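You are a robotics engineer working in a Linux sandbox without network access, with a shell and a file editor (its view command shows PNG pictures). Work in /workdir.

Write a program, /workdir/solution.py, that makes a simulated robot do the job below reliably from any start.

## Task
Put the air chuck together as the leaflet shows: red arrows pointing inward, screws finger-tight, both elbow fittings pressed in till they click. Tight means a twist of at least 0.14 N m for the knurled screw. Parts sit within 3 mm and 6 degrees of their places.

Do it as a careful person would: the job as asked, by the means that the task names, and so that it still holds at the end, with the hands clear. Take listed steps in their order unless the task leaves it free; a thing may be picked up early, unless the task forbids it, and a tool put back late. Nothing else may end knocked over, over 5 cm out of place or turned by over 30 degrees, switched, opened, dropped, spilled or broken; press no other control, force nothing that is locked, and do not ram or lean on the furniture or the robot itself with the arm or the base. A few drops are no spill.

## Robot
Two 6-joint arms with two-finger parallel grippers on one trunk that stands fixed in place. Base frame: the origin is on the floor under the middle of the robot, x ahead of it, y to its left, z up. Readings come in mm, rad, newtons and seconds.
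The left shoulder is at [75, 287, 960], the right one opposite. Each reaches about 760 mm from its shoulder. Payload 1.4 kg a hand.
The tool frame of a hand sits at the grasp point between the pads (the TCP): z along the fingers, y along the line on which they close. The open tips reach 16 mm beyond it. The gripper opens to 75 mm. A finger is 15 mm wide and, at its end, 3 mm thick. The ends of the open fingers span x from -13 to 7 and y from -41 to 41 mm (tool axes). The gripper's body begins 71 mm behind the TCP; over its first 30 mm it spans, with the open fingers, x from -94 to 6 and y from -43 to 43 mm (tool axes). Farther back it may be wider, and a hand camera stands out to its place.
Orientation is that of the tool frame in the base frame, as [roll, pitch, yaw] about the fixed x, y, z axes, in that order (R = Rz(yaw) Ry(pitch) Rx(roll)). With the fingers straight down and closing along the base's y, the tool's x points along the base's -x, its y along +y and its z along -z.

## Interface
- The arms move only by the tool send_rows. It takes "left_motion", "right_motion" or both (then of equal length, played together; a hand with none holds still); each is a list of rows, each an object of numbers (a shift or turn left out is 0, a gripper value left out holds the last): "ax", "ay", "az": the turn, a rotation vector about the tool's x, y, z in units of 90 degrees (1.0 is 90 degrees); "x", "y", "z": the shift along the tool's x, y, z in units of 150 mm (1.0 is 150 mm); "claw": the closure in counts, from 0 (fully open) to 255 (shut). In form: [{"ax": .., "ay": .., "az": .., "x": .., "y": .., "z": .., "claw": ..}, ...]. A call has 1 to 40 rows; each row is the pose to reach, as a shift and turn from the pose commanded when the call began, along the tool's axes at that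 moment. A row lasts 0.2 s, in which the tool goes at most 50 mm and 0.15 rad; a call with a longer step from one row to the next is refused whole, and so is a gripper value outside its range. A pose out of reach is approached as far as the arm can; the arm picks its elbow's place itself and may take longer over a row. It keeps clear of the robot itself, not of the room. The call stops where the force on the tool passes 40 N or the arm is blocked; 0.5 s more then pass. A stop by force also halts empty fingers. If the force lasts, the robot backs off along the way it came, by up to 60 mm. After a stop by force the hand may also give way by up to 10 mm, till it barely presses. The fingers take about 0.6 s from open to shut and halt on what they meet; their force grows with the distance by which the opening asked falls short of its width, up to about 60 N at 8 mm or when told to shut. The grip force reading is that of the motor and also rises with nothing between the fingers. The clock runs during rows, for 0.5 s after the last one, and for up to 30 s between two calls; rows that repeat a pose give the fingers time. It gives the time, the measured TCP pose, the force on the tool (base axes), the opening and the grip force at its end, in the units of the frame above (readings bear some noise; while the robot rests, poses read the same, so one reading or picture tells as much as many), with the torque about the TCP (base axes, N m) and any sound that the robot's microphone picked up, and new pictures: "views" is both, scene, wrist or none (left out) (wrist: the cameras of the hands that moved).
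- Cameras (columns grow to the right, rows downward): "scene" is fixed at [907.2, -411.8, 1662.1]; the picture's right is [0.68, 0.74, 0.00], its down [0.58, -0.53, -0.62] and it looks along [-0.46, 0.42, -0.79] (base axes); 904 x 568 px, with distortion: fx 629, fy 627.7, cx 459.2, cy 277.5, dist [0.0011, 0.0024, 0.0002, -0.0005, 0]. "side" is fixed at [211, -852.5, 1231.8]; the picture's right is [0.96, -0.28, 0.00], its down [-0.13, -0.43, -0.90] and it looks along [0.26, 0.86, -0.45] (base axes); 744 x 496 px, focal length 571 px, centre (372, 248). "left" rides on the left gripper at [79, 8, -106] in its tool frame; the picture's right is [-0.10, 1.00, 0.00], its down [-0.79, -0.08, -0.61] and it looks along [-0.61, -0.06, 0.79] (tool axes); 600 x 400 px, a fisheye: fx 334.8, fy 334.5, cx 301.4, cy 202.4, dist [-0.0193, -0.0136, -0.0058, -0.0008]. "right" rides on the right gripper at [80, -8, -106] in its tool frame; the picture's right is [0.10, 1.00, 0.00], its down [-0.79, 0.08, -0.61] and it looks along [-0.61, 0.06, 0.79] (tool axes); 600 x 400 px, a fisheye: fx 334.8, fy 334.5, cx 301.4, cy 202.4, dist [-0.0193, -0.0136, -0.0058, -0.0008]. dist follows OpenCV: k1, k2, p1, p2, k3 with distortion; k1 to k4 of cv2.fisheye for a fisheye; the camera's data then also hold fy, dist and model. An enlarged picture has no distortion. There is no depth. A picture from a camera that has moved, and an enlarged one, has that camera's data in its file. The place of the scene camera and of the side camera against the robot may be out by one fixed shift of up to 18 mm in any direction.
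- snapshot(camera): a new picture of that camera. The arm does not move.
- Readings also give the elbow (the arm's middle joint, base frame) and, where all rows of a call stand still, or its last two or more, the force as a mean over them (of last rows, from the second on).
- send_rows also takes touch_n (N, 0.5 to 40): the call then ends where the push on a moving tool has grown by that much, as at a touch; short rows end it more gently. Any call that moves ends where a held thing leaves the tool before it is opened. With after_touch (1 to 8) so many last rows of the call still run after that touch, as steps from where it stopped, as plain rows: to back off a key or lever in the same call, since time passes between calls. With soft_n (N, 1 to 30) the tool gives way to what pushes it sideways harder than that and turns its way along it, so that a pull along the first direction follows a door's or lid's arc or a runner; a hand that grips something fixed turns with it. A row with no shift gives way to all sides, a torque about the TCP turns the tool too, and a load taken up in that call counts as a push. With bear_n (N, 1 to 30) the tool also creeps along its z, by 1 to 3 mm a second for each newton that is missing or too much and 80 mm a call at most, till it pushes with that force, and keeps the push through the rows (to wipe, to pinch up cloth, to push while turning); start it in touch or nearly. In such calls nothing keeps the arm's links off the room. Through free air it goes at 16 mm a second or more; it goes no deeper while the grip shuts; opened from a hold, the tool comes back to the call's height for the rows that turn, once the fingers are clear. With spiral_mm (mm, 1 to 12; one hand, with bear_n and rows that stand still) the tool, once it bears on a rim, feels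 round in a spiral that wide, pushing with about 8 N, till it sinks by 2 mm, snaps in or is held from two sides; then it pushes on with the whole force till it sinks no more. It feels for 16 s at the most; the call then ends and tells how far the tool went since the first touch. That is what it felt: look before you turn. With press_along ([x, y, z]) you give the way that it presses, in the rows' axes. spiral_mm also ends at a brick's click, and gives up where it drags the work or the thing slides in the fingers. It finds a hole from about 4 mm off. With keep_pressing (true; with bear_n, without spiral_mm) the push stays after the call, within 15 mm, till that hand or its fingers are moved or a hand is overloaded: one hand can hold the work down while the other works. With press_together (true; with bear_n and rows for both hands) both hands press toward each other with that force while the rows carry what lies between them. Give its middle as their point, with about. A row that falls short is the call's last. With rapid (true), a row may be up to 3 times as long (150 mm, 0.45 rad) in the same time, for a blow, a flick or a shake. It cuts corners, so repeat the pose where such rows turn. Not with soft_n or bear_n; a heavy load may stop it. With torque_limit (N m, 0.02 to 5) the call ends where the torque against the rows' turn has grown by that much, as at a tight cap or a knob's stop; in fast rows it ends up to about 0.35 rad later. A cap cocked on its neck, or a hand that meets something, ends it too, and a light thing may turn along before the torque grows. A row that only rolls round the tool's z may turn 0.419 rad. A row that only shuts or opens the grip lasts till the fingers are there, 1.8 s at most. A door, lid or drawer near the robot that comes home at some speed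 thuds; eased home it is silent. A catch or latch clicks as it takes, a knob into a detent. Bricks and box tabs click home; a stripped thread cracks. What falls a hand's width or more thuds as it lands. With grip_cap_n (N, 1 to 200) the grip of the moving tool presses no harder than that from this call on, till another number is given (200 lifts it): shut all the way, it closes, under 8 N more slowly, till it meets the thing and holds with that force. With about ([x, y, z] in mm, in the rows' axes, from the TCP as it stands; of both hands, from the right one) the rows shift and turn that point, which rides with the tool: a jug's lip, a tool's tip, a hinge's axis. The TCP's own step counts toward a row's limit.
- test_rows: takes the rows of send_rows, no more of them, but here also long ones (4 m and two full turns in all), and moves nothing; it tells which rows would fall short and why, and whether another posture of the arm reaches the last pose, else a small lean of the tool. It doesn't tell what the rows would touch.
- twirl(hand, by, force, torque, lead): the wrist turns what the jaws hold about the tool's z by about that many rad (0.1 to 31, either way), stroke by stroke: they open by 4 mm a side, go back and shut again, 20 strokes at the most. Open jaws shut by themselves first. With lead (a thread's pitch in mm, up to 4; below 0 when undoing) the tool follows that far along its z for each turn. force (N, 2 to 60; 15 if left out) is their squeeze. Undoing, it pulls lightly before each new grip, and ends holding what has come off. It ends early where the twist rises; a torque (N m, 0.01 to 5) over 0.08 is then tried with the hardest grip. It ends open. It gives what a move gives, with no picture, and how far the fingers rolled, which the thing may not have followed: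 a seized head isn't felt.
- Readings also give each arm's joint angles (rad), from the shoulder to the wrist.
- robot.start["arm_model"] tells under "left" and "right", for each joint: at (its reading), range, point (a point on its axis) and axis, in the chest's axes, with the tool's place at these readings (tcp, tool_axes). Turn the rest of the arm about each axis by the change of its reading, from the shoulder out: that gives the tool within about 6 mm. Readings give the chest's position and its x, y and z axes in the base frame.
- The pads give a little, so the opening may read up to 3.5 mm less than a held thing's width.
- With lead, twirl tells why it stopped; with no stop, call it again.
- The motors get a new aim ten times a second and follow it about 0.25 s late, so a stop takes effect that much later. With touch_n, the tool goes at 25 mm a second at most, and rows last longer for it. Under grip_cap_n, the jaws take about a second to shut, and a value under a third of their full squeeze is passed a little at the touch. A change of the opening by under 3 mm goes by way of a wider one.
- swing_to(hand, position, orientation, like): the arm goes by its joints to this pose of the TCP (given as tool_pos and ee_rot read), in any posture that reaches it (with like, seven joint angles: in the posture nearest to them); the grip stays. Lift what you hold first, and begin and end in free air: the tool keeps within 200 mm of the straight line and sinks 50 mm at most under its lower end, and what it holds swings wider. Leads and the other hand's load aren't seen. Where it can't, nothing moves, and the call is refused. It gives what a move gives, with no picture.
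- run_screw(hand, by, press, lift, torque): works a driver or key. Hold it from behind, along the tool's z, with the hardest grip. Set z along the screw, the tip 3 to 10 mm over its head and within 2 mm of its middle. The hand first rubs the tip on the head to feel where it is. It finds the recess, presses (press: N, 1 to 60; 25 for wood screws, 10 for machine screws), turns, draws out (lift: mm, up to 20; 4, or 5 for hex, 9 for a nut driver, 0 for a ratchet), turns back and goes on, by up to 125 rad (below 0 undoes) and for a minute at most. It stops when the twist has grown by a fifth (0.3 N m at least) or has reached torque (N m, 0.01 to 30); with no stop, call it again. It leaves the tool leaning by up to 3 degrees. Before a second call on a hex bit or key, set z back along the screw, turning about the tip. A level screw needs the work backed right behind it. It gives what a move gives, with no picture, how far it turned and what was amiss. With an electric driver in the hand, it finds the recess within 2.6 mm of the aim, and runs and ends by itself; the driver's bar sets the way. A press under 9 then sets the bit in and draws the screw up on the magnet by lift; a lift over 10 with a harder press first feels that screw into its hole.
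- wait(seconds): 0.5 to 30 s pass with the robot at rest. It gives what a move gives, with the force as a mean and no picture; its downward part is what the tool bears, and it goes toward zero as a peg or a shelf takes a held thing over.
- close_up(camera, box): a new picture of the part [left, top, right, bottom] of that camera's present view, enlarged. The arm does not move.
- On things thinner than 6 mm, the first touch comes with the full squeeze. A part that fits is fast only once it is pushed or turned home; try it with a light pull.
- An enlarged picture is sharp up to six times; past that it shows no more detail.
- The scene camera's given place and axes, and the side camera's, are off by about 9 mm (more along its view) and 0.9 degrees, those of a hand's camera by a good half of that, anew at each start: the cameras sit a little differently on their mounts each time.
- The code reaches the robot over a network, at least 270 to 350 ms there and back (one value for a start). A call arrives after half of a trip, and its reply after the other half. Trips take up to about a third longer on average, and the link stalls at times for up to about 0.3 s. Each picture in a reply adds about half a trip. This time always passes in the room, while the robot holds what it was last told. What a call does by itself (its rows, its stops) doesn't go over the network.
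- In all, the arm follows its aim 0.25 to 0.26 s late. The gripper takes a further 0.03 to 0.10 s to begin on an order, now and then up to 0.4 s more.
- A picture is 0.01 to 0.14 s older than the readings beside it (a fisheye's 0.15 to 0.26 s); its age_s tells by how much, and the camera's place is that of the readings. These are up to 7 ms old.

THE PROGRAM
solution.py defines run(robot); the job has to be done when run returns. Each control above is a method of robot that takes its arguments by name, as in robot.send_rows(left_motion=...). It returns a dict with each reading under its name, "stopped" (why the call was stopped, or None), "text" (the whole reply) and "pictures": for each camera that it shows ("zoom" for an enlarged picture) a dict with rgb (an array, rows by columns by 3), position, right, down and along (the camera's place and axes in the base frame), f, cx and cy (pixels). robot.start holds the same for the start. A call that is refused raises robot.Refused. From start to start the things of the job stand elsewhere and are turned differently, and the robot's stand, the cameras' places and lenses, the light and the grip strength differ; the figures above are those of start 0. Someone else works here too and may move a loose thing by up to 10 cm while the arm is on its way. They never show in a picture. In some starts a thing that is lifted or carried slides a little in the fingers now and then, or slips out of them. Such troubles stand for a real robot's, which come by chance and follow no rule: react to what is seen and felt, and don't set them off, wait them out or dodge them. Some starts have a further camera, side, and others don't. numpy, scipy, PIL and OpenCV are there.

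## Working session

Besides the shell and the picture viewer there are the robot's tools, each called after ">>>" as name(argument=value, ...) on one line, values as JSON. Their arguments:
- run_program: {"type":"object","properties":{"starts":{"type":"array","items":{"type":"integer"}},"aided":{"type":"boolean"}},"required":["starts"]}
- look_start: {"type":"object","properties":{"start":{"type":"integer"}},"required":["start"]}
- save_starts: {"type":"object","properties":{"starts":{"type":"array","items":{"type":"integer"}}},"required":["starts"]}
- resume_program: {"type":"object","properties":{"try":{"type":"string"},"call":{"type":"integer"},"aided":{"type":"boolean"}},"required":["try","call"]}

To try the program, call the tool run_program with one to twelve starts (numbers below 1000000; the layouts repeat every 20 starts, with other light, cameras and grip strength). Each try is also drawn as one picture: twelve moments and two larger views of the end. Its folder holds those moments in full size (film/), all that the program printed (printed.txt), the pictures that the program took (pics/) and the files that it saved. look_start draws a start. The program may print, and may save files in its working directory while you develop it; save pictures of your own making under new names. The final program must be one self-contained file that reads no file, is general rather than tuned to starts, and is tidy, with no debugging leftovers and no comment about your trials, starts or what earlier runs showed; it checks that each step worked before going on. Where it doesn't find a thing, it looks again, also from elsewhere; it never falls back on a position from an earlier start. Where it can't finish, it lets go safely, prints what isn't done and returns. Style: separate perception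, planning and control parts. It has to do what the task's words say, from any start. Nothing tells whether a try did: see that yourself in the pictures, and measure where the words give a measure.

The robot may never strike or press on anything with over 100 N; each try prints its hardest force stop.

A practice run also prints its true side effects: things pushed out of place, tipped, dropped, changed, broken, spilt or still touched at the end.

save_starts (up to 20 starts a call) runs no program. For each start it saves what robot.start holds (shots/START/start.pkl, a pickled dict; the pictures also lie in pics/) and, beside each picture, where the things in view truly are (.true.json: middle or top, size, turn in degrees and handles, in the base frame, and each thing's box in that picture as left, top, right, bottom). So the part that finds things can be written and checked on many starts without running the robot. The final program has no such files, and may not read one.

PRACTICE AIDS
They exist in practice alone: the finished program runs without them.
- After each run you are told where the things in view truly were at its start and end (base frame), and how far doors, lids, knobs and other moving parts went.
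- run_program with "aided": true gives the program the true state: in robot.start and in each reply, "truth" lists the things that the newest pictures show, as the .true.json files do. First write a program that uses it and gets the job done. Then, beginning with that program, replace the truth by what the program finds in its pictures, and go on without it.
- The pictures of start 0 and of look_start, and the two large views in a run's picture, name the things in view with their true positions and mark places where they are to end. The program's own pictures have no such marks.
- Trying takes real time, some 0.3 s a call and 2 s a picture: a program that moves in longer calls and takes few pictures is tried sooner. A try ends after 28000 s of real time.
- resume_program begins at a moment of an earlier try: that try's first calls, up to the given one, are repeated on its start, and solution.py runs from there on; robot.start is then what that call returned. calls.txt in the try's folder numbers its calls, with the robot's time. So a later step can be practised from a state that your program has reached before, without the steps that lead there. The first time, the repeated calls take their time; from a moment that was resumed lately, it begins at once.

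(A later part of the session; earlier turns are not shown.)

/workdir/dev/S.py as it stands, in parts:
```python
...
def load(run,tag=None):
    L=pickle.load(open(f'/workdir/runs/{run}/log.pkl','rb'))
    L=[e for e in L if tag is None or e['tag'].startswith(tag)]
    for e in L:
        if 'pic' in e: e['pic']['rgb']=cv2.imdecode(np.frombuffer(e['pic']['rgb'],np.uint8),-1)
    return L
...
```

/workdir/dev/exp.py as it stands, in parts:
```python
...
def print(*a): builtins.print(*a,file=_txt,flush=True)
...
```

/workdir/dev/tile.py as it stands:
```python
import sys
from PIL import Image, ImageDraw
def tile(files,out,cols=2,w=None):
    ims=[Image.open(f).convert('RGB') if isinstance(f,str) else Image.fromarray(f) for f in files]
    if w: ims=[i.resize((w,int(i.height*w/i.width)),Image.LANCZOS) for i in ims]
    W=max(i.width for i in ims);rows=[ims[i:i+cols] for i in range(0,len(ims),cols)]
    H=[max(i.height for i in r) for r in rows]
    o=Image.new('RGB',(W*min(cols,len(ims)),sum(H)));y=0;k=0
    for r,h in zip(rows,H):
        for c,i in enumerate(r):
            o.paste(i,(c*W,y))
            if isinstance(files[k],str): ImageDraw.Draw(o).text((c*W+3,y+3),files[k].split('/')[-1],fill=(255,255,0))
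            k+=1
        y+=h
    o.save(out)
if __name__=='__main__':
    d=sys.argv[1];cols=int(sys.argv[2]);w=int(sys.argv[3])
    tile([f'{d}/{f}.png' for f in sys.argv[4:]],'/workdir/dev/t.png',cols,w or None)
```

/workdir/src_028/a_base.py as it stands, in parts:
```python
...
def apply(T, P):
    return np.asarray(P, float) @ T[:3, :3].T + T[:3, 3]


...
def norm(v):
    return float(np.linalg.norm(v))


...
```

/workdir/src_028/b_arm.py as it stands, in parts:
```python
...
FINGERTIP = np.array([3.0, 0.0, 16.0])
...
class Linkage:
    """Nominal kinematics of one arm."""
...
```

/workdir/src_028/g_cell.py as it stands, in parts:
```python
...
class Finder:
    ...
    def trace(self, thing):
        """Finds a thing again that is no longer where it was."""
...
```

```bash
cd /workdir && sed -n '/^\[288 /,/^\[310 /p' runs/029_start164/log.txt | grep -v shot | cut -c1-170 | sed 's/  */ /g'; for f in runs/028_start1*/log.txt runs/029_start1{67,70,76}/log.txt; do awk -v f=${f:5:12} '/PLAN/{p=($0~/slide .* True/ && $0~/ 52 spare/); if(p) printf "\n%s %s %s ", f,$5,$8} p&&/landed|swayed|bedded|snug/{s=$0; sub(/^[^]]*] */,"",s); sub(/].*/,"]",s); gsub(/ +/," ",s); printf "%s ", s} p&&/INSPECT slide/{s=$0; sub(/.*\[ */,"",s); split(s,a," "); printf "=> %s", a[1]; p=0}' $f; done | sed 's/landed /L/g;s/swayed /S/g;s/bedded /B/g;s/snug /N/g' | cut -c1-200
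```

```text
[288 806] register left share 0.93 314 corr [-0.79 -1.63 -0.85] [-0.04 0.06 -0.2 ]
[289 806] register right share 0.92 361 corr [-0.11 -0.69 -0. ] [ 0.01 0.05 -0.04]
[289 806] measure share 0.76 205 change [ 0.09 0.24 0.11 -0.44 -0.15 0.37]
[289 806] trim off [0.58 2.26]
[290 809] nudge [ 0. 0. 0. 0. 12.4 0. ] err [-0.37 0.05 0.51 0.46 -2.07 -0. ]
[290 809] trim off [0.08 0.05]
[291 811] nudge [ 0. 16.16 0. 0. 0. 0. ] err [ 0.23 -4.81 4.52 -3.3 1.61 -0.13]
[291 811] landed [ 0.36 0.63 -0.15] [-0.23 -0.61 0.55]
[292 815] swayed [ 0.28 0.21 -1.06] [-0.07 -0.7 0.55]
[293 819] swayed [-1.1 0.39 -1.03] [ 0.01 -0.49 0.54]
[294 823] swayed [-0.49 -0.62 -8.74] [ 0.2 -0.33 0.37]
[295 827] bedded [-2.51 0.29 -6.51] [-0. 0.01 0.1 ]
[297 830] follow left err [ 0.57 12.94 -3.78 -0.73 0.54 0.08] way [-1. -1. -1. 1. -0.07 -0.1 ] run [ 0. -14.8 -8.9 21.24 0. 0. ]
[298 832] snug [-3.86 0.2 -6.18] [-0.1 0.12 -0.42]
[300 836] follow left err [ 2.18 3.49 7.28 -12.65 -8.95 -2.19] way [ 0.34 -1. -1. 1. -1. -0.81] run [ 1.33 -14.36 -8.58 20.45 0. 0.17]
[301 838] snug [-3.32 0.59 -4.2 ] [-0.31 0.31 -1.26]
[303 841] follow left err [ 0.21 10.44 6.28 -16.44 -0.69 -0.11] way [ 0.34 -1. -1. 1. -1. -0.93] run [ 1.33 -14.09 -7.27 19.73 0. 0.06]
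[304 843] snug [-2.99 0.7 -5.54] [-0.58 0.4 -1.63]
[306 846] follow left err [ 2.32 10.12 7.28 -15.62 0.95 -0.07] way [ 0.54 -1. -1. 1. -1. -0.79] run [ 1.53 -13.27 -7.62 18.37 0. 0.17]
[307 848] snug [-2.49 0.76 -5.28] [-1.03 0.45 -1.94]
[311 855] follow left err [ 1.15 6.31 9.13 -5.89 -6.09 -0.78] way [ 0.93 -1. -1. 1. -0.96 -0.68] run [ 1.92 -64.98 -49.66 112.32 0.04 0.3 ]
[312 855] register left share 0.93 478 corr [0.38 0.58 1.39] [ 0.02 -0.12 0.18]
[313 855] register right share 0.95 544 corr [-0.06 0.94 -0.18] [-0.03 -0.02 0.09]
[313 855] INSPECT slide 2 share 0.96 274 [-4.03 0.12 -0.11 -0.26 -0.95 -0.25]
[313 855] FAILURE the slide is not in its place
[314 860] follow left err [ 2.11 9.23 11.55 -7.58 1.24 -1.09] way [ 1. -1. -1. 1. -1. -0.81] run [ 0.1 -12.72 -13.38 26.85 0. 0. ]
[314 860] route cost 3.36
[314 860] PLAN slide right True tilt 52 hd 90 90 [-12. 0. 6.] 16 spare 7.0 7.0 up [-0. -0. 1.] [-0. 0. 1.]
[315 866] follow left err [ -1.3 -6.46 13.07 -15.65 -2.48 -0.17] way [-1. -1. 1. 1. -1. -1.] run [-561.42 -798.35 517.17 772.84 -307.86 -401.77]
[316 870] follow right err [ 0.01 -8.69 1.28 3.14 1.83 -3.69] way [ 1. 1. 1. -1. -1. -1.] run [ 50.68 766.05 10.65 -18.5 0. 0. ]
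[317 870] look slide share 0.99 158 moved [ 0.02 2.31 -0.07] yaw 89.0
[318 874] follow right err [-0.46 -0.99 2.19 1.43 -0.34 -0.46] way [ 1. 1. 1. -1. 1. 1.] run [ 7.34 25.16 88.82 -124.14 6.59 23.62]
[319 876] follow right err [ 0.6 0.11 -0.64 1.37 -0.25 1.1 ] way [ 1. 1. 1. -1. 1. 1.] run [ 0.54 33.53 34.89 -71.33 0.34 0.46]
[320 876] look slide share 0.93 145 moved [-0.45 1.62 -0.04] yaw 89.1
[320 876] grasp off [-0.17 -0.15 0.41] [-0.03 -0.01 -0.15]
[321 879] gripped 15.1
[322 881] follow right err [-0.8 8.24 -4.65 6.02 1.15 0.48] way [ 1. -1. -1. 1. -0.49 1. ] run [ 0.4 -40.22 -52.13 91.21 -1.49 0.04]
[323 884] follow right err [ 1. 1.08 -12.41 6.67 1.62 4.5 ] way [ 1. 1. -1. 1. 1. -1.] run [ 1.77 27.76 -66.15 59.55 5.87 -27.69]
[323 884] watch from [497.47 132.27 982.15] -59.99999999999999 24.299999999999983
[324 889] follow left err [ 4.15 5.52 0.02 2.34 -0.16 3.39] way [ 1. 1. -1. 1. -1. -1.] run [ 328.67 667.95 -955.56 169.57 -273.86 -673.54]
[325 889] register right share 0.89 272 corr [ 0.06 -2.25 -0.26] [-0.12 0.08 -0.08]
[326 889] register left share 0.90 498 corr [1.17 0.24 0.78] [-0.08 -0.08 0.21]
[326 889] measure share 0.83 219 change [-0.61 0.05 0.34 -0.24 0.49 0.09]
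[327 893] follow right err [ 1.34 7.98 -9.91 2.29 -0.75 -0.19] way [ 1. 1. 1. -1. -1. 1.] run [ 0.28 22.65 16.54 -42.65 0. 7.13]
[327 893] approach off [-0.33 -1.66] turn [-0.02 -0.04 -0.15] height 3.4
[328 893] register right share 0.92 238 corr [-0.87 -0.42 -1.63] [-0.06 0.23 -0. ]
[329 893] register left share 0.89 466 corr [-0.13 -0.14 0.05] [ 0.01 0. -0.04]
[329 893] measure share 0.77 212 change [ 0.68 0.23 -0.08 -0.41 -0.13 0.47]
[329 893] trim off [ 0.5 -2.09]
[330 896] nudge [ 0. 0. 0. 7.69 12.82 0. ] err [ 0.29 0.84 7.58 -2.34 -10.28 0.33]
[330 896] trim off [ 2.7 -1.37]
[331 898] nudge [ 0. 0. 0. -3.29 14.02 0. ] err [ -1.05 -0.28 7.09 -10.54 -6.9 3.4 ]
[331 898] trim off [-0.21 -0.17]
[332 900] nudge [-0. -4.18 -0. -0. -0. -0. ] err [-0.5 1.93 7.91 -3.71 5.13 -0.25]
[332 900] landed [-1.67 0.66 -5.72] [0.24 0.75 0.02]
[333 904] swayed [ -2.43 1.31 -13.92] [ 0.96 1.54 -0.38]
[334 908] bedded [-2.46 1.56 -1.04] [ 1.81 1.83 -0.5 ]
[335 910] snug [-3.57 1.93 -0.79] [ 2.4 2.24 -0.77]
[336 912] snug [-3.24 2.21 -0.47] [ 2.55 2.51 -0.84]
[337 914] snug [-1.83 2.47 -0.14] [ 2.61 2.57 -0.76]
[338 916] snug [-1.2 2.3 0.28] [ 2.49 2.53 -0.71]
[342 924] follow right err [ 1.94 8.02 12.57 -1.25 -1.67 3.13] way [ 0.16 -1. 1. -1. -0.89 1. ] run [ -0.79 -40.34 15.44 -4.7 -1.53 0.32]
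[343 924] register right share 0.94 376 corr [0.51 0.43 0.63] [ 0.03 -0.16 0.01]
[344 924] register left share 0.92 574 corr [-0.15 -0.08 0.13] [ 0. 0.01 -0.07]
[344 924] INSPECT slide 2 share 1.02 286 [-2.16 0.4 0.01 0.53 -0.87 -0.11]
[344 924] FAILURE the slide is not in its place
[345 930] follow right err [ 1.2 5.37 -20.19 20.2 -1.67 2.84] way [ 0.78 -1. 1. -1. -1. 1. ] run [ -0.22 -20.62 6.61 -3.11 -1.68 0.65]
[345 930] route cost 3.47
[345 930] PLAN slide left True tilt 48 hd -90 -90 [-12. 0. 6.] 16 spare 7.0 2.7 up [ 0. -0. 1.] [-0. -0. 1.]
[346 937] follow right err [-1.13 -4.83 5.71 4.73 4.45 -0.29] way [-1. -1. 1. 1. 1. 1.] run [ -409.01 -1224.14 1343.06 142.24 792.55 940.5 ]
[347 941] follow left err [-2.32 0.16 7.2 -3.74 -3.91 -2.7 ] way [-0.56 -1. 1. -1. -0.99 -1. ] run [ -1.56 -9.21 97.62 -224.78 0.01 -435.01]
[348 941] look slide share 1.04 103 moved [ 1.62 0.8 -1.65] yaw 89.1
[349 944] follow left err [ 1.24 6.77 -20.42 8.1 -1.45 -0.42] way [-1. 1. 1. -1. -1. -1.] run [ -0.76 35.43 47.74 -74.24 0. -15.43]
[350 947] follow left err [ 0.28 -7.15 9.57 -7.65 -1.2 -0.59] way [-1. 1. 1. -1. 0.45 -0.56] run [ -1.24 16.16 75.84 -85.78 1.45 0.44]
[350 947] hidden 3
[350 947] grasp off [1.54 0.28 0.44] [ 0.07 0.22 -0.24]
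[351 949] gripped 14.9
[352 952] follow left err [ -0.45 6.91 16.51 -12.97 0.39 -3.3 ] way [-1. -1. -1. 1. -0.72 -0.94] run [ -0.3 -28. -77.07 102.81 -1.17 -0.38]
[353 954] follow left err [ 2.4 7.58 11.1 -9.88 -3.77 2.12] way [ 1. -1. 1. -1. -1. 1.] run [ 2.01 -45.2 85.91 -82.32 -0.85 27.75]
[353 954] watch from [416.91 12.08 943.98] 14.999999999999998 34.30000000000001
[354 959] follow right err [-1.4 0.83 13.74 -3.71 5.34 4.03] way [ 1. 1. 0.92 -1. 1. 1. ] run [ 774.49 486.87 1.92 -357.79 279.16 439.18]
[355 959] register left share 0.94 609 corr [-0.01 0.92 0.47] [-0.05 0.01 0.01]
[356 959] register right share 0.91 352 corr [-0.33 1.16 0.67] [-0.07 -0.13 0.11]
[356 959] measure share 0.78 208 change [-0.34 0.23 1.69 0.69 0.01 0.31]
[357 962] ANCHOR left [ 1.31 -0.46 -0.13 -0. 0.02 0.21]
[358 964] follow left err [ 0.27 -3.86 3.29 -2.28 -0.83 0.72] way [ 1. 1. 1. -1. 1. -1.] run [ -0. 5.25 18.81 -38.38 -0. -9.7 ]
[358 964] approach off [0.33 0.28] turn [0.12 0.11 0.01] height 6.5
[359 964] register left share 0.92 583 corr [ 0.02 -0.16 0.25] [ 0.04 -0.01 0.05]
[360 964] register right share 0.92 360 corr [ 0.23 0.01 -0.22] [-0.02 0.02 -0.01]
[360 964] measure share 0.80 206 change [-0.03 -0.02 -0.03 0.08 0. -0.17]
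[360 964] trim off [0.32 0.46]
[361 968] nudge [ 0. 15.38 0. 0. 0. 0. ] err [ 0.24 -1.54 -4.38 -3.22 -0.03 -1.64]
[361 968] landed [-1.18 -1.35 0.72] [ 0.22 -0.04 -0.22]
[362 972] swayed [-1.18 -0.55 -0.02] [ 0.02 -0. -0.47]
[363 975] swayed [ 2.24 0.25 -8.93] [ 0.41 -1.1 -0.65]
[364 979] bedded [ 1.1 -0.23 0.41] [ 0.91 -1.08 -0.13]
[365 981] snug [0.36 0.33 0.58] [ 1.01 -1.18 -0.22]
[369 988] follow left err [ 0.49 -7.53 0.94 3.98 0.29 -5.8 ] way [-0.85 -1. -1. 1. -0.48 -1. ] run [ 0.07 -32.8 -90.06 121.14 0. 0. ]
[370 988] register left share 0.91 741 corr [-0.09 -0.23 -0.15] [-0.03 0.04 -0. ]
[371 988] register right share 0.94 500 corr [-0.05 0.2 0.28] [-0.03 -0.02 0.05]
[371 988] INSPECT slide 2 share 0.97 272 [ 0.68 0.35 0.02 0.36 -1.3 0.18]
[371 988] CHECKPOINT n5 real 1321 cpu 146
[371 988] RESULT slide 0 ok real 307
[371 988] === SEAT slide [ 0. -41.3 -12.7] 
[371 988] route cost 2.19
[371 988] PLAN slide left True tilt 40 hd 87 -0 [ 0. -2.5 6.3] 52 spare 7.0 7.0 up [-0. -0. 1.] [ 0. -0. 1.]
[372 996] follow right err [-2.21 1.53 1.31 -2.5 0.14 0.67] way [-1. -1. 1. 1. -1. -1.] run [-773.08 -483.85 449.02 355.56 -288.27 -443.86]
[373 1005] follow left err [-0.51 -5.94 4.53 -9.88 -2.99 -5.29] way [ 1. -0.38 1. -1. 1. 1. ] run [ 90.39 0.62 843.9 -9.01 1412.63 3159.18]
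[374 1005] look slide share 1.03 147 moved [ 0.45 -0.06 1.26] yaw -3.4
[375 1009] follow left err [ 3.31 -9.1 -8.2 15.9 5.66 7.68] way [ 1. 1. 1. -1. 1. 1.] run [ 3.7 59.29 33.37 -82.29 5.38 1.63]
[376 1012] follow left err [ 2.76 0.73 -8.59 12.13 -0.04 4.18] way [-1. 1. 1. -1. -1. -1.] run [ -6.22 61.26 31.04 -90.36 -7.18 -8.38]
[377 1012] look slide share 1.04 146 moved [ 0.87 -0.75 0.5 ] yaw -3.6
[377 1012] grasp off [-0.33 -0.35 2.17] [0.08 0.07 0.04]
[378 1015] follow left err [-1.04 4.84 -0.32 1.03 -1.63 -3.19] way [-0.17 -1. -1. 1. -1. -0.95] run [ 0.83 -14.77 -5.63 17.67 -0.01 0.05]
[379 1017] follow left err [ 2.83 2.58 -1.37 -0.49 3.1 0.22] way [-1. 1. 1. -1. 1. -1.] run [ -3.52 9.83 12.03 -30.26 2.44 -4.33]
[380 1017] look slide share 1.04 146 moved [-0.09 -0.22 0.05] yaw -3.6
[380 1017] grasp off [-1.18 0.14 0.25] [-0.18 0.12 -0.2 ]
[381 1019] gripped 50.9
[382 1022] follow left err [ 0.14 4.27 4.54 -1.79 0.83 -4.73] way [ 0.04 -1. -1. 1. 1. -1. ] run [ 1.04 -67.55 -30.34 95.69 0.51 0. ]
[383 1026] follow left err [-0.25 1.06 5.15 -4.33 -1.36 1.35] way [ 1. 1. -1. -1. -1. -1.] run [ 69.03 81.46 -235.15 -80.68 -65.35 -390.03]
[383 1026] FORCED DROP slide 0.35 [465.64 152.73 795.44]
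[385 1030] FAILURE the held thing left the tool
[385 1030] LOST slide [465.42 152.51 795.31] 0.0 
[387 1034] follow left err [ 3.05 7.68 -6.07 9.44 0.11 -0.01] way [ 1. -1. -1. 1. -1. -0.97] run [ 0.07 -51.74 -74.88 125.74 -1.2 0.03]
[387 1034] watch from [459.82 167.4 920.78] -105.0 5.700000000000074
[388 1042] follow left err [ 1.25 -1.11 -2.94 4.1 2.56 -0.6 ] way [-1. -1. -0.14 0.9 -1. -1. ] run [ -33.81 -97.25 0.86 -0.1 -487.7 -3003.14]
[389 1042] seek slide [465.84 152.95 801.28] 70 0.81/0.50 [484. 146. 752.] [0.03 0.02 1. ]
[389 1042] watch from [480.79 98.65 824.39] 75.0 34.30000000000001
[390 1054] follow left err [ 1.38 3.17 -2.33 1.14 -0.4 2.84] way [ 1. 1. 1. -1. 1. 1.] run [ 97.94 380.8 6.68 -9.34 469.47 3302.86]
[391 1054] confirm 0.41/0.35 150 [484.97 154.45 754.91] [0.09 0.03 1. ] moved [1.29 8.14 3.36]
[392 1062] follow left err [-1.23 -5.34 1.84 -1.44 -2.92 -2.19] way [-1. -1. 1. -1. -1. -1.] run [ -560.4 -1055.18 1007.21 -20.96 -568. -1933.81]
[392 1062] watch from [374.55 115.78 887.69] 29.999999999999996 24.299999999999983
[393 1068] follow right err [ 0.3 3.23 -8.05 9.55 5.58 -1.65] way [ 1. 1. 1. -1. 1. 1.] run [947.89 864.34 7.43 -11.41 -0. 389.64]
[394 1068] seek slide [465.84 152.95 801.28] 120
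[395 1094] follow right err [ 1.14 0.67 0.55 -1.79 1.16 -2.23] way [-1. -1. 1. 1. -1. -1.] run [-944.23 -866.33 917.86 146.24 -175.09 -385.85]
[395 1094] watch from [467.91 137.43 920.78] 59.99999999999999 5.700000000000017
[396 1099] follow left err [-2.73 1.16 -6.76 7.92 -1.34 -3. ] way [ 1. 0.67 1. -1. -1. 1. ] run [ -0. -0.33 11.28 -11.06 -94.07 -0. ]
[397 1099] seek slide [465.84 152.95 801.28] 120 0.83/0.59 [486. 148. 747.] [0.03 0.06 1. ]
[397 1099] watch from [488.46 195.85 820.03] -105.0 34.30000000000001
[398 1112] follow left err [ 1.72 1.61 -0.88 4.28 3.05 5.16] way [-1. 1. 1. -1. -1. -1.] run [ -131.68 73.69 283.15 -279.78 -495.51 -3043.58]
[399 1112] confirm 0.41/0.31 156 [481.41 142.47 757.93] [0.11 0.04 0.99] moved [-4.17 -5.71 10.76]
[400 1120] follow left err [-2.61 -1.71 1.46 -3.53 -4. -1.5 ] way [-1. -1. 1. -1. 1. 1.] run [-116.57 -861.89 626.73 -15.53 589.56 1748.49]
[400 1120] watch from [405.36 75.12 887.69] 59.99999999999999 24.299999999999983
[401 1126] follow right err [ 1.68 -7.49 11.61 -2.29 -2.75 -1.04] way [ 1. 1. 1. -1. -1. -1.] run [809.44 789.63 8.78 -12.75 0. 0. ]
[402 1126] seek slide [465.84 152.95 801.28] 170 0.95/0.63 [489. 159. 747.] [ 0.38 -0.06 0.92] 0.68/0.65 [609. 274. 753.] [ 0.01 -0.03 -1. ] 0.68/0.65 [609. 274. 753.] 
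[402 1126] watch from [424.91 156.15 804.03] 14.999999999999998 44.29999999999998
[403 1156] follow right err [-1.95 -8.16 10.61 -6.57 -0.28 -3.38] way [ 1. 1. 1. -1. 0.99 1. ] run [ 181.02 234.79 61.18 -483. -0.01 -0. ]
[404 1156] confirm 0.65/0.59 150 [481.94 149.08 760.5 ] [ 0.42 -0.12 0.9 ] moved [ -6.67 -10.2 13.31]
[405 1160] follow left err [-2.67 -0.97 3.3 -3.04 -1.2 1.52] way [ 1. 1. -1. 1. 1. 1.] run [ 7.4 2.24 -3.79 4.76 4.23 1.8 ]
[406 1160] survey ('ring', 0.84, 608.0, 222.0, 752.0, 0) ('cover', 0.86, 607.0, -226.0, 749.0, -174) ('screw', 0.97, 478.0, -353.0, 743.0, 0) ('screw', 0.97, 479.0, -423.
[407 1167] follow right err [ 1.39 -1.57 -3.51 1.34 3.43 3.67] way [-1. -1. 1. 1. -1. -1.] run [ -989.76 -1009.48 724.09 716.82 -484.95 -566.78]
[408 1167] survey ('ring', 0.84, 608.0, 222.0, 752.0, 0) ('cover', 0.86, 607.0, -226.0, 749.0, -174) ('screw', 0.97, 478.0, -353.0, 743.0, 0) ('screw', 0.97, 479.0, -423.
[409 1173] follow left err [-2.4 5.16 1.56 4.31 0.68 -1.11] way [ 1. 1. -1. -1. 1. 1.] run [ 259.43 105.55 -96.85 -137.3 87.73 240.75]
[410 1173] survey ('ring', 0.84, 608.0, 222.0, 752.0, 0) ('cover', 0.86, 607.0, -226.0, 749.0, -174) ('screw', 0.97, 478.0, -353.0, 743.0, 0) ('screw', 0.97, 479.0, -423.
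[411 1179] follow right err [-1.34 13.76 -4.69 11.69 -1.93 -4.31] way [ 1. 1. -1. -1. 1. 1.] run [ 249.87 105.28 -89.5 -141.59 83.02 237.42]
[412 1179] survey ('ring', 0.84, 608.0, 222.0, 752.0, 0) ('cover', 0.86, 607.0, -226.0, 749.0, -174) ('screw', 0.97, 478.0, -353.0, 743.0, 0) ('screw', 0.97, 479.0, -423.
[413 1185] follow left err [-1.59 0.83 3.15 -3.83 -1.94 -2.16] way [-1. 1. -1. 1. -1. -1.] run [-499.67 106.38 -140.29 228.45 -121.74 -483.45]
[414 1185] survey ('ring', 0.84, 608.0, 222.0, 752.0, 0) ('cover', 0.86, 607.0, -226.0, 749.0, -174) ('screw', 0.97, 478.0, -353.0, 743.0, 0) ('screw', 0.97, 479.0, -423.
[415 1193] follow right err [ 1.41 -1.6 6.52 -1.44 1.81 1.06] way [-1. 1. -1. 1. -1. -1.] run [-496. 98.19 -134.35 219.51 -119.28 -479.45]
[416 1193] survey ('ring', 0.84, 608.0, 222.0, 752.0, 0) ('cover', 0.86, 607.0, -226.0, 749.0, -174) ('screw', 0.97, 478.0, -353.0, 743.0, 0) ('screw', 0.97, 479.0, -423.
[417 1198] follow left err [ 2.91 2.53 -2.74 -1.76 -1.13 5.3 ] way [ 1. -1. 1. -1. 1. 1.] run [ 243.67 -216.32 231.53 -88.57 34.52 245.71]
[417 1198] watch from [463.97 13.46 898.49] -0.0 24.299999999999983
[418 1204] follow right err [ 0.31 1.95 7.7 -8.35 3.74 -0.56] way [ 1. 1. 1. -1. 1. 1.] run [ -0. 635.29 10.58 -137.66 -0. 890.73]
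[419 1204] seek slide [561.61 0. 0. ] 110 0.79/0.72 [642. -32. 790.] [ 0.22 -0.06 -0.97] 0.71/0.64 [646. -32. 788.] [ 0. -0.02 -1. ]
< truncated lines 165-215 >
...-0.37 0.25] height -0.2
[455 1421] follow left err [-1.02 -0.56 12.39 0.61 -3.59 -0.31] way [-0.28 -1. -1. 1. -1. 0.96] run [ -0. -18.45 -17.6 36.16 -0.03 -0.04]
[456 1423] follow left err [ 1.63 -9.29 17.72 -4.56 1.36 2.94] way [-0.78 1. 1. -1. 1. 1. ] run [ 0. 10.11 2.31 -29.72 8.86 0.76]
[456 1423] approach off [2.98 0.37] turn [-0.11 -0.25 0.01] height 5.7
[457 1425] follow left err [ 3. 7.37 1.85 -1.46 1.2 3.03] way [ 0.37 -1. -1. 1. 1. 1. ] run [ -0. -11.9 -9.98 20.17 -0. -0. ]
[458 1427] follow left err [-1.92 -9.83 -3.58 13.03 -0.99 -1.76] way [-1. 1. -0.8 -1. -1. -1. ] run [ 0. 14.19 0.2 -14.13 0. 0. ]
[458 1427] approach off [ 1.35 -0.77] turn [0.07 0.18 0.06] height 11.7
[459 1427] register left share 0.93 261 corr [-0.59 -1.27 -0.28] [ 0. 0.04 -0.1 ]
[460 1427] register right share 0.93 358 corr [ 0.75 -0.89 0.17] [-0.05 -0.09 -0.18]
[460 1427] measure share 0.75 166 change [ 0.23 -0.48 0.08 -1.29 -0.73 -0.43]
[460 1427] trim off [2.59 0.72]
[461 1430] nudge [ 0. 0. 0. -5.35 10.67 0. ] err [ 1.85 1.9 5.1 -2.37 -2.98 -1.29]
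[461 1430] trim off [2.64 2.37]
[462 1432] nudge [ 0. 0. 0. 3.42 20.45 0. ] err [-0.97 2.18 -1.31 6.75 3.79 0.97]
[462 1432] trim off [-0.48 -2.07]
[463 1435] nudge [ 0. 0. 0. -8.86 -13.03 0. ] err [-0.7 0.34 0.16 1.81 4.85 0.22]
[463 1435] trim off [-0.98 -1.53]
[464 1437] nudge [ 0. 0. 0. -4.45 -11.21 0. ] err [ 0.44 -0.06 0.03 -2.51 -2.78 -0.08]
[465 1439] nudge [ 0. 15.69 0. 0. 0. 0. ] err [ 0.52 -3.03 1.23 -2.48 0.09 1.92]
[465 1439] landed [ 1.64 -0.63 0.25] [-1.51 -0.19 -0.37]
[466 1443] swayed [1.69 0.3 0.15] [-1.1 -0.63 -0.78]
[467 1447] swayed [ 1.95 0.54 -0.42] [-0.56 -1.35 -1.36]
[468 1450] swayed [ 5.02 -1.51 -0.26] [-0.34 -2.48 -2.29]
[470 1454] follow left err [ 1.58 15.37 -1.41 -1.98 -0.01 -2.02] way [ 0.39 -1. -1. 1. -0.4 -0.75] run [ -0. -26.55 -19.99 44.63 -0.03 -0. ]
[471 1454] register left share 0.92 231 corr [0.51 1.09 0.17] [-0.03 -0.04 0.04]
[472 1454] register right share 0.92 358 corr [ 0.53 -0.15 0.13] [-0.04 -0.04 -0.05]
[472 1454] measure share 0.77 165 change [-0.44 0.69 -0.43 -0.79 1.05 1.59]
[473 1458] follow left err [ -0.11 1.29 16.71 -13.01 -1.88 0.2 ] way [ 0.76 -1. -1. 1. -0.42 -1. ] run [ 0.37 -7.65 -7.22 15.01 -0.02 -0.3 ]
[474 1460] follow left err [-0.6 9.66 2.16 -3.7 -6.53 -2.39] way [ 1. 0.26 1. -1. 1. -1. ] run [ 4.4 1.26 32.05 -28.39 37.98 -4.61]
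[474 1460] approach off [0.65 0.57] turn [ 0.16 -0.46 0.29] height -0.2
[475 1462] follow left err [ 1.93 13.88 -2.18 -2.23 2.49 0.4 ] way [ 0.97 -1. -1. 1. 0.18 -1. ] run [ -0.03 -19.19 -16.46 35.79 -0.82 -0.29]
[476 1464] follow left err [-1.39 5.37 4.26 3.55 4.78 2.45] way [-0.31 -0.98 1. -1. 1. 1. ] run [ 0. 0.02 16.31 -29.86 5.44 2.36]
[476 1464] approach off [ 0.85 -0.68] turn [-0.54 -0.72 -0.19] height -0.5
[477 1467] follow left err [ 0.43 6.43 10.38 -13.85 3.27 2.03] way [-1. -1. -1. 1. 1. 1.] run [ -1.83 -19.3 -17.22 36.68 -0. -0. ]
[478 1469] follow left err [ 0.88 -1.18 3.14 4.25 0.26 1.54] way [-1. 1. 1. -1. -1. -1.] run [ 0. 9.42 2.43 -26.36 0. 0. ]
[478 1469] approach off [1.81 0.29] turn [-0.15 -0.41 0.04] height 4.2
[479 1469] register left share 0.90 257 corr [ 0.45 0.49 -0.59] [ 0.09 -0.02 0.1 ]
[480 1469] register right share 0.92 375 corr [-0.79 0.44 0.16] [-0.02 0.05 0.14]
[480 1469] measure share 0.74 169 change [ 0.86 -0.72 0.61 -0.76 -1.56 -1.12]
[480 1469] trim off [2.48 0.61]
[481 1473] nudge [ 0. 0. 0. -5.57 9.73 0. ] err [ 0.13 0.66 -1.28 -4.97 4.41 1.29]
[481 1473] trim off [-1.52 0.09]
[482 1475] nudge [ 0. 0. 0. 5.95 -3.21 0. ] err [-0.79 2.96 -7.11 7.95 -0.17 -5.06]
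[482 1475] trim off [-0.74 -0.68]
[483 1477] nudge [ 0. 0. 0. 0. -5.76 0. ] err [-1.04 -0.15 0.24 0.27 -1.21 0.09]
[483 1477] trim off [-0.39 -1.15]
[484 1479] nudge [ 0. 0. 0. -4.84 -7.68 0. ] err [ 1.54 0.51 -3.66 5.91 2.14 1.38]
[485 1481] nudge [ 0. 12.2 0. 0. 0. 0. ] err [-1.39 -2.66 2.73 -8.9 -3.11 3.42]
[485 1481] landed [0.62 0.44 1.16] [-1.26 -1.57 -0.99]
[486 1485] swayed [ -2.26 -0.88 -12.19] [-1.56 -0.55 -0.51]
[487 1489] bedded [-1.04 -0.16 0.06] [-2.33 -0.56 -0.25]
[488 1491] snug [ 1.82 -0.26 -0.03] [-2.48 -0.7 -0.25]
[492 1498] follow left err [ 0.94 14.18 -6.12 -8.88 0.05 -0.4 ] way [ 0.8 -1. -1. 1. 0.75 0.95] run [ -0.18 -53.89 -50.37 102.8 -0.11 -0.05]
[493 1498] register left share 0.95 346 corr [-0.19 -0.09 0.31] [-0. 0.05 -0.02]
[494 1498] register right share 0.93 426 corr [ 0.24 -0.18 -0.39] [ 0.08 -0.01 -0.2 ]
[494 1498] INSPECT slide 2 share 0.97 252 [ 0.29 0.66 -0.17 0.57 -0.94 -2. ]
[494 1498] CHECKPOINT n6 real 2061 cpu 336
[494 1498] RESULT slide 0.35 ok real 740
[494 1498] === SEAT ring [ 0. 0. -6.] 
[494 1498] route cost 2.25
[494 1498] PLAN ring left True tilt 32 hd 40 -0 [-3. 73.5 1. ] 5 spare 7.0 7.0 up [ 0. -0. 1.] [-0. 0. 1.]
[495 1514] follow left err [ 1.56 8.53 2.69 -7.77 -0.34 0.41] way [-1. -0.28 1. -1. 1. 1. ] run [ 0. 0.72 571.96 -89.3 -0. 1638.59]
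[496 1514] look ring share 0.99 193 moved [-0.16 0.14 0.44] yaw 40.0
[497 1517] follow left err [ 4.29 3.06 -3.89 2.19 3.19 0.42] way [-1. 1. 1. -1. 1. 0.27] run [ -5.79 42.52 37.82 -82.04 0.24 -0.73]
[498 1520] follow left err [-2.36 -5.39 5.33 1.02 -7.15 -1.64] way [-1. 1. 1. -1. -1. -0.15] run [ -5.47 45.54 26.67 -73.09 -3.19 -0.42]
[499 1520] look ring share 0.94 136 moved [-0.06 0.33 0.97] yaw 40.0
[499 1520] grasp off [-0.48 -1.43 0.07] [-0.12 -0.33 0.08]
[500 1523] gripped 3.9
[501 1526] follow left err [-0.71 16.59 -4.94 -6.95 -2.65 -0.29] way [-1. -1. -1. 1. -1. -0.21] run [ -0.42 -62.8 -30.83 91.94 -1.01 -0.06]
[501 1526] FORCED DROP ring 0 [607.48 223.36 779.04]
[503 1529] FAILURE the held thing left the tool
[503 1529] LOST ring [607.52 223.34 779.83] 0.1 
[505 1534] follow left err [-0.97 11.63 -7.58 -1.57 -8.09 -0.05] way [-1. -1. -1. 1. -1. -0.35] run [ -0.55 -86.66 -96.25 183.55 -0.08 -0.15]
[506 1538] follow right err [-0.91 -0.69 -1.37 3.77 -1.43 2.41] way [-1. -0.76 1. -1. 1. 1. ] run [-490.51 0.24 652.21 -3.59 -0. -0. ]
[506 1538] watch from [553.27 264.09 906.75] -45.0 14.300000000000011
[507 1544] follow left err [ 0.07 12.46 -25.38 9.65 -4.12 -0.53] way [-1. 1. -1. 1. -1. -1.] run [ -45.7 214.81 -631.86 621.42 -547.79 -1435.26]
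[508 1544] seek ring [607.54 223.34 782.83] 70 0.97/0.95 [603. 219. 756.] [ 0. -0. 1.]
[508 1544] watch from [576.47 179.16 828.85] 45.0 34.30000000000001
[509 1551] follow left err [ 0.94 -5.95 12.2 -9.11 -4.12 -2.15] way [ 1. 1. 1. -1. 1. 1.] run [ 251.27 6.37 360.46 -455.75 -0. 1728.07]
[510 1551] confirm 0.97/0.91 240 [603.08 218.11 757.2 ] [-0. -0.01 1. ] moved [ 0.28 -0.89 1.2 ]
[510 1551] route cost 2.18
[510 1551] PLAN ring left True tilt 44 hd 0 -0 [-3. 73.5 1. ] 5 spare 7.0 7.0 up [-0. -0. 1.] [-0. 0. 1.]
[511 1565] follow left err [-0.58 10.55 -2.24 -3.33 1.4 3.52] way [-1. -1. 1. -1. -1. -1.] run [ -302.89 -259.84 613.43 -829.87 -507.8 -1019.33]
[512 1565] look ring share 0.99 170 moved [-1.29 1.37 -2.06] yaw -0.0
[513 1569] follow left err [ 1.02 -2.41 -3.95 6.22 -2.71 2.3 ] way [-1. 1. 1. -1. -1. -1.] run [ -6.05 57.91 32.17 -94.86 -4.42 -5.81]
[514 1571] follow left err [-0.07 -2.8 0.13 2.18 1.56 0.51] way [-1. 1. 1. -1. 1. -1.] run [ -1.34 63.6 14. -77.03 2.75 -2.34]
[515 1571] look ring share 0.88 139 moved [-2.04 -0.33 1.21] yaw -0.0
[515 1571] grasp off [ 0.92 -0.67 -0.69] [0.02 0.02 0.03]
[516 1575] gripped 4.2
[517 1577] follow left err [ 0.45 6.83 6.62 -14.41 1.57 -2. ] way [-1. -1. -1. 1. 1. -1.] run [ -0.56 -79.15 -14.74 91.73 0.01 -0. ]
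[518 1582] follow left err [ 2.11 -2.26 5. -5.27 1. 2.74] way [ 1. 1. 1. -1. 0.99 1. ] run [505.1 46.87 3.87 -10.76 -0.01 -0. ]
[518 1582] watch from [525.4 -88.05 919.31] 75.0 34.30000000000001
[519 1588] follow right err [-0.83 -0.19 0.85 4.43 1.19 2.45] way [ 1. 1. 1. -1. -1. -1.] run [ -0. 775.14 7.51 -9.98 0. -887.14]
[520 1588] register left share 0.88 420 corr [0.85 0.13 0.4 ] [-0.12 -0.08 -0.1 ]
[521 1588] register right share 0.88 731 corr [ 0.38 -0.13 1.42] [ 0.05 -0.01 -0.15]
[521 1588] measure share 0.91 371 change [ 0.34 -0.4 0.33 -0.51 -0.25 0.24]
[522 1592] follow left err [ 1.32 1.63 1.17 4.67 0.94 -0.26] way [ 0.99 1. 1. -1. 1. -1. ] run [ -0.01 29.37 5.35 -17.02 -0. -6.32]
[522 1592] approach off [1.44 0.17] turn [-0.27 -0.35 0.08] height 2.8
[523 1592] register left share 0.84 416 corr [-0.44 -0.07 -0.24] [ 0.01 0.08 -0.03]
[524 1592] register right share 0.92 719 corr [-0.25 0.07 -0.18] [-0.01 0.02 0.02]
[524 1592] measure share 0.90 370 change [ 0.01 -0.14 -0.07 0.03 -0.06 0.01]
[524 1592] trim off [1.78 0.42]
[525 1596] nudge [ 0. 0. 0. -6.74 6.11 0. ] err [ 0.48 0.18 0.27 -1.92 0.61 -0.37]
[525 1596] trim off [-0.01 0.45]
[526 1598] nudge [0. 8.98 0. 0. 0. 0. ] err [ 0.04 3.88 -3.94 -1.51 -0.22 0.07]
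[526 1598] landed [ 0.66 -1.02 -2.03] [0.55 0.2 0.06]
[527 1602] swayed [-0.71 1.55 -7.86] [0.88 0.6 0.03]
[528 1606] bedded [-0.61 0.31 -2.51] [1.13 0.71 0.07]
[530 1609] follow left err [ 0.9 7.1 -3.93 2.59 2.35 0.06] way [ 0.65 -1. -1. 1. 0.4 0.52] run [ 0.08 -7.63 -3.36 9.18 0.01 0.01]
[531 1611] snug [-1.01 1.02 -2.41] [ 1.44 0.79 -0.06]
[533 1614] follow left err [ -1.06 6.53 4.47 -10.25 -1.72 -0.59] way [-0.04 -1. -1. 1. -0.6 -0.73] run [ 0.78 -8.53 -4.04 10.72 0.02 0.04]
[534 1616] snug [-0.81 1.55 -3.71] [ 1.43 0.48 -0.13]
[536 1620] follow left err [ 1.89 10.28 1.28 -7.51 -1.29 -0.42] way [ 0.01 -1. -1. 1. -0.64 -0.65] run [ 0.82 -11.25 -5.47 14.86 0. 0.1 ]
[537 1622] snug [-0.69 2.09 -4.57] [ 1.57 0.47 -0.2 ]
[539 1625] follow left err [-1.33 7.31 -7.59 7.61 -1.48 -1.5 ] way [-0.12 -1. -1. 1. -1. -0.68] run [ 0.7 -11.13 -5.4 14.63 0. 0.07]
[540 1627] snug [-0.67 2.89 -1.34] [ 1.87 0.71 -0.44]
[544 1634] follow left err [-0.87 6.63 0.24 -7.8 -0.18 -5.45] way [-0.4 -1. -1. 1. -0.53 -0.65] run [ 0.42 -53.99 -42.74 94.51 0.07 0.09]
[545 1634] register right share 0.91 756 corr [0.4 0.02 0.06] [ 0. -0.07 0.02]
[546 1640] follow right err [ 4.23 0.63 -1.76 -1.47 1.23 4.18] way [-1. -1. 1. 1. 1. 1.] run [-331.4 -773.8 846.23 93.02 484.89 880.79]
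[546 1640] watch from [521.78 24.34 871.75] -45.0 34.30000000000001
[547 1646] follow left err [ 3.29 1.07 -1.23 -2.42 5.16 2.82] way [-1. 1. -1. 1. -1. -1.] run [ -17.87 7.97 -150.02 241.02 -551.08 -567.12]
[548 1646] register left share 0.87 744 corr [0.6 0.38 0.02] [ 0. -0.01 0.07]
[548 1646] INSPECT ring 2 share 0.94 342 [-0.31 0.54 -0.33 0.14 -0.12 0. ]
[548 1646] CHECKPOINT n7 real 2243 cpu 360
[548 1646] RESULT ring 0 ok real 182
[549 1652] follow left err [-0.08 -9.23 3.9 -9.96 -2.04 2.62] way [-1. -1. 1. 1. 1. 1.] run [-513.28 -761.63 622.28 532.08 149.56 226.55]

028_start150 left 36 L[ 0.1 0.61 -0.28] S[ 0.55 -0.33 -4.46] B[ 0.46 -0.89 -0.09] N[ 1.32 -1.37 -0.36] => 0.35
028_start150 right 36 L[-0.46 -0.36 -0.53] S[ 2.06 1.15 -4.79] B[1.55 1.26 1.17] N[0.98 1.28 0.86] => 0.39
028_start151 left 32 L[ 0.27 -0.14 -1.78] S[-0.23 0.05 -5.41] B[ 0.42 -1.15 -0.11] N[ 0.52 -0.93 -0.42] => -0.62
028_start151 right 32 L[ 1.08 0.26 -0.55] S[ 1.13 0.78 -4.48] B[1.35 1.42 0.36] N[1.67 1.88 0.4 ] => 0.33
028_start152 left 32 L[ 1.14 -0.24 -2.21] S[ 0.87 0.19 -4.14] B[ 0.21 -0.44 -0.11] N[ 0.97 -1.03 -0.38] => 0.07
028_start152 right 36 L[ 0.26 0.74 -0.7 ] S[-0.87 -0.53 -5.39] B[0.04 0.42 0.56] N[0.2 0.86 0.53] => -0.33
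028_start153 left 32 L[-0.41 -1.57 1.03] S[-0.73 -2.46 0.15] S[-0.96 -2.28 0.19] S[-0.22 -7.44 -0.31] L[-1.15 0.49 0.01] S[-1.32 -0.31 -1.08] S[ 0.39 0.26 -6.85] B[-0.48 0.69 -0.06] N[ 0.19 -0.46 0.38
028_start153 left 40 L[1.46 1.18 1.28] S[3.1 4.24 0.19] S[5.42 5.01 0.59] S[-1.25 6.12 0.05] L[-2.63 -0.64 -0.33] S[-3.43 -1.17 -7.3 ] B[-2.33 -0.85 -4.06] N[-2.3 -1.15 -3.46] N[-1.06 -0.74 -3.16] N[ 
028_start154 left 36 L[ 1.29 -1.43 2.46] S[ 1.11 0.35 -6.23] B[-0.32 0.17 -0.51] N[ 1.11 -0.93 -0.57] => 0.16
028_start154 right 36 L[0.27 0.12 2.52] S[-0.98 -1.55 -0.53] S[ 3.27 0.97 -0.77] S[-1.06 -0.13 -6.97] B[-0.15 0.64 -5.75] N[-1.98 0.7 -6.88] N[-1.23 0.7 -7.4 ] N[-0.6 0.6 -7.42] => -4.52
028_start155 left 36 L[-0.44 -0.58 1.62] S[ 0.69 -0.37 -4.91] B[-1.14 0.14 0.55] N[ 0.3 -0.82 0.42] => 0.44
028_start155 right 36 L[-0.18 1.07 0.39] S[ 0.92 0.78 -8.91] B[-1.32 -0.54 -4.49] N[-0.99 0.62 -4.94] N[-0.23 0.9 -5.19] N[ 0.7 0.84 -5.39] => -4.33
028_start157 left 32 L[-0.62 0.68 1.6 ] S[ 0.39 0.76 -1.02] S[ 1.75 -0.43 -4.95] B[ 0.84 -0.79 0.11] N[ 0.79 -1.04 0.25] => 0.15
028_start157 left 40 L[ 0.82 -0.18 1.45] S[ -2.6 0.28 -11.17] B[-1.59 -0.17 -5.11] N[-1.63 -0.74 -4.37] N[-0.93 -1.07 -4.04] N[ 0.19 -1.55 -3.22] => -6.36
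028_start157 right 36 L[-1.59 0.32 0.55] S[ 2.26 -0.95 -7.13] B[ 1.14 -0.63 -0.34] N[ 1.13 -0.46 -0.64] => 0.53
028_start158 left 36 L[-0.12 -0.25 -0.1 ] S[ 0.55 -0.19 -6.9 ] B[-1.11 0.22 -4.63] N[-1.22 -0.46 -5.8 ] N[-0.71 -0.69 -6.18] N[ 0.2 -0.65 -6.45] => -3.64
028_start158 right 32 L[2. 1.83 3.05] S[ 1.19 -0.71 -0.96] S[ 0.8 0.21 -5.4 ] B[ 0.34 0.32 -3.97] N[-0.55 0.6 -5.77] N[ 0.34 0.46 -6.04] => -3.76
028_start159 left 36 L[-0.72 -0.43 0.16] S[ 0.96 -0.64 -4.35] B[-0.77 -0.54 0.26] N[ 0.22 -1.38 0.32] => -1.
028_start159 right 40 L[-1.04 -0.1 0.15] S[ 0.25 0.56 -3.8 ] B[-1.36 0.06 0.76] N[-0.21 0.98 0.9 ] N[0.4 1.03 0.62] => 0.58
028_start160 left 32 L[0.37 0.26 1.19] S[ 0.42 0.47 -1.08] S[ 1.38 0.32 -7.24] B[-0.39 0.38 -5.91] N[-1.2 -0.09 -7.93] N[-0.53 -0.89 -7.95] N[ 0.25 -0.84 -8.13] => -4.
028_start160 right 36 L[ 0.11 -1.25 -2.7 ] S[ 0.48 -0.38 -4.98] B[0.83 0.56 0.57] N[0.46 0.88 0.3 ] => 0.57
028_start161 left 36 L[-2.22 -0.32 0.45] S[ 0.15 -2.68 -0.44] S[-1.29 -3.93 -0.43] S[ 0.15 -4.96 -0.57] L[0.72 0.58 0.14] S[ 1.43 0.65 -0.64] S[ 2.07 0.14 -5.36] B[ 0.82 0.28 -0.47] N[ 1.1 -0.22 -0.72
028_start161 right 36 L[ 2.89 1.24 -0.35] S[ 1.08 0.47 -0.89] S[ 0.36 1.63 -1.2 ] S[-1.54 5.46 -1.13] L[ 0.71 -0.03 -0.12] S[ 0.96 0.11 -4.26] B[1.93 0.86 0.17] N[1.75 1.5 0.46] => -0.83
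029_start167 left 36 
029_start167 left 48 
029_start167 left 36 
029_start167 left 48 
029_start167 left 24 
029_start167 left 36 
029_start167 left 48 
029_start167 left 24 
029_start167 left 36 
029_start167 left 48 
029_start167 left 24 
029_start167 left 36 
029_start167 left 48 L[-0.7 -0.71 2.66] S[ 0.53 0.4 -4.08] B[0.3 0.26 0.2 ] N[ 1.93 -1.22 -0.06] => 0.66
029_start167 left 40 L[-0.33 1.02 0.06] S[-2.18 -0.42 -9.68] B[-2.21 0.13 -6.12] N[-0.37 -0.6 0.14] N[ 0.03 -0.52 0.64] => -1.23
029_start170 left 36 
029_start170 left 48 L[ 0.4 -0.15 0.54] S[ 0.32 -1.01 -1.97] S[ 0.58 -1.01 -2.01] S[-1.69 -0.97 -4.08] B[-1.14 -1.36 -1.72] N[-1.94 -1.47 -2.03] N[-1.74 -1.36 -1.99] N[-0.89 -1.4 -2.14] N[-0.59 -1.54 
029_start170 right 36 L[-0.43 1.06 0.88] S[-0.55 -0.28 -3.92] B[-0.9 0.15 0.96] N[0.39 0.5 0.43] => 0.67
029_start176 left 36 
029_start176 left 48 L[ 0.73 0.67 -1.98] S[ 0.21 0.22 -3.43] B[ 1.17 -0.35 0.31] N[-0.49 0.18 0.04] N[ 0.05 -0.01 -0.07] => -0.68
029_start176 left 44 
029_start176 right 32 L[-0.75 -0.51 1.97] S[-1.55 -0.55 -0.7 ] S[-0.6 0.48 -4.33] B[-1.05 0.48 1.17] N[-0.2 0.64 1.07] N[0.29 0.7 0.91] => -0.51
```

```bash
cd /workdir && cat > dev/g2.py <<'EOF'
from S import *
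L={s:Linkage(s) for s in('left','right')};E=[]
for d in sorted(glob.glob('/workdir/runs/02[89]_*')):
    for i,t in enumerate(pickle.load(open(d+'/trace.pkl','rb'))):
        f=L[t['side']].forward;E.append((norm(apply(f(t['q']),FINGERTIP)-apply(f(t['target']),FINGERTIP)),t['free'],d[-12:],i,t['load']))
for free in(True,False):
    e=np.array([x[0] for x in E if x[1]==free]);print(free,len(e),np.percentile(e,[50,90,99,99.9]),(e>7).sum())
    print([(round(x[0]),x[2][-3:],x[4]) for x in sorted((x for x in E if x[1]==free),key=lambda x:-x[0])[:24]])
EOF
cd dev && timeout 300 python g2.py
```

```text
True 5760 [ 1.87  3.96  7.32 74.72] 67
[(84, '176', 'spring'), (84, '176', 'spring'), (84, '176', 'spring'), (81, '176', 'spring'), (80, '176', 'spring'), (80, '176', 'spring'), (73, '176', 'spring'), (67, '176', 'spring'), (15, '151', None), (13, '167', 'piston'), (12, '164', None), (10, '170', 'piston'), (10, '158', None), (10, '154', None), (9, '170', 'piston'), (9, '162', None), (9, '176', None), (9, '155', None), (9, '151', None), (9, '151', 'spring'), (9, '161', None), (8, '156', None), (8, '151', 'screw'), (8, '150', None)]
False 1428 [ 3.02  7.79 13.17 15.83] 190
[(17, '176', 'piston'), (16, '165', None), (16, '165', None), (15, '165', None), (15, '165', None), (15, '159', 'piston'), (15, '165', None), (15, '165', None), (15, '155', None), (15, '165', None), (15, '165', None), (14, '165', None), (14, '167', 'piston'), (14, '167', 'piston'), (13, '151', 'piston'), (13, '170', 'piston'), (13, '165', None), (12, '157', 'piston'), (12, '164', 'piston'), (12, '165', None), (12, '170', None), (12, '165', None), (12, '164', 'piston'), (12, '167', 'piston')]
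```

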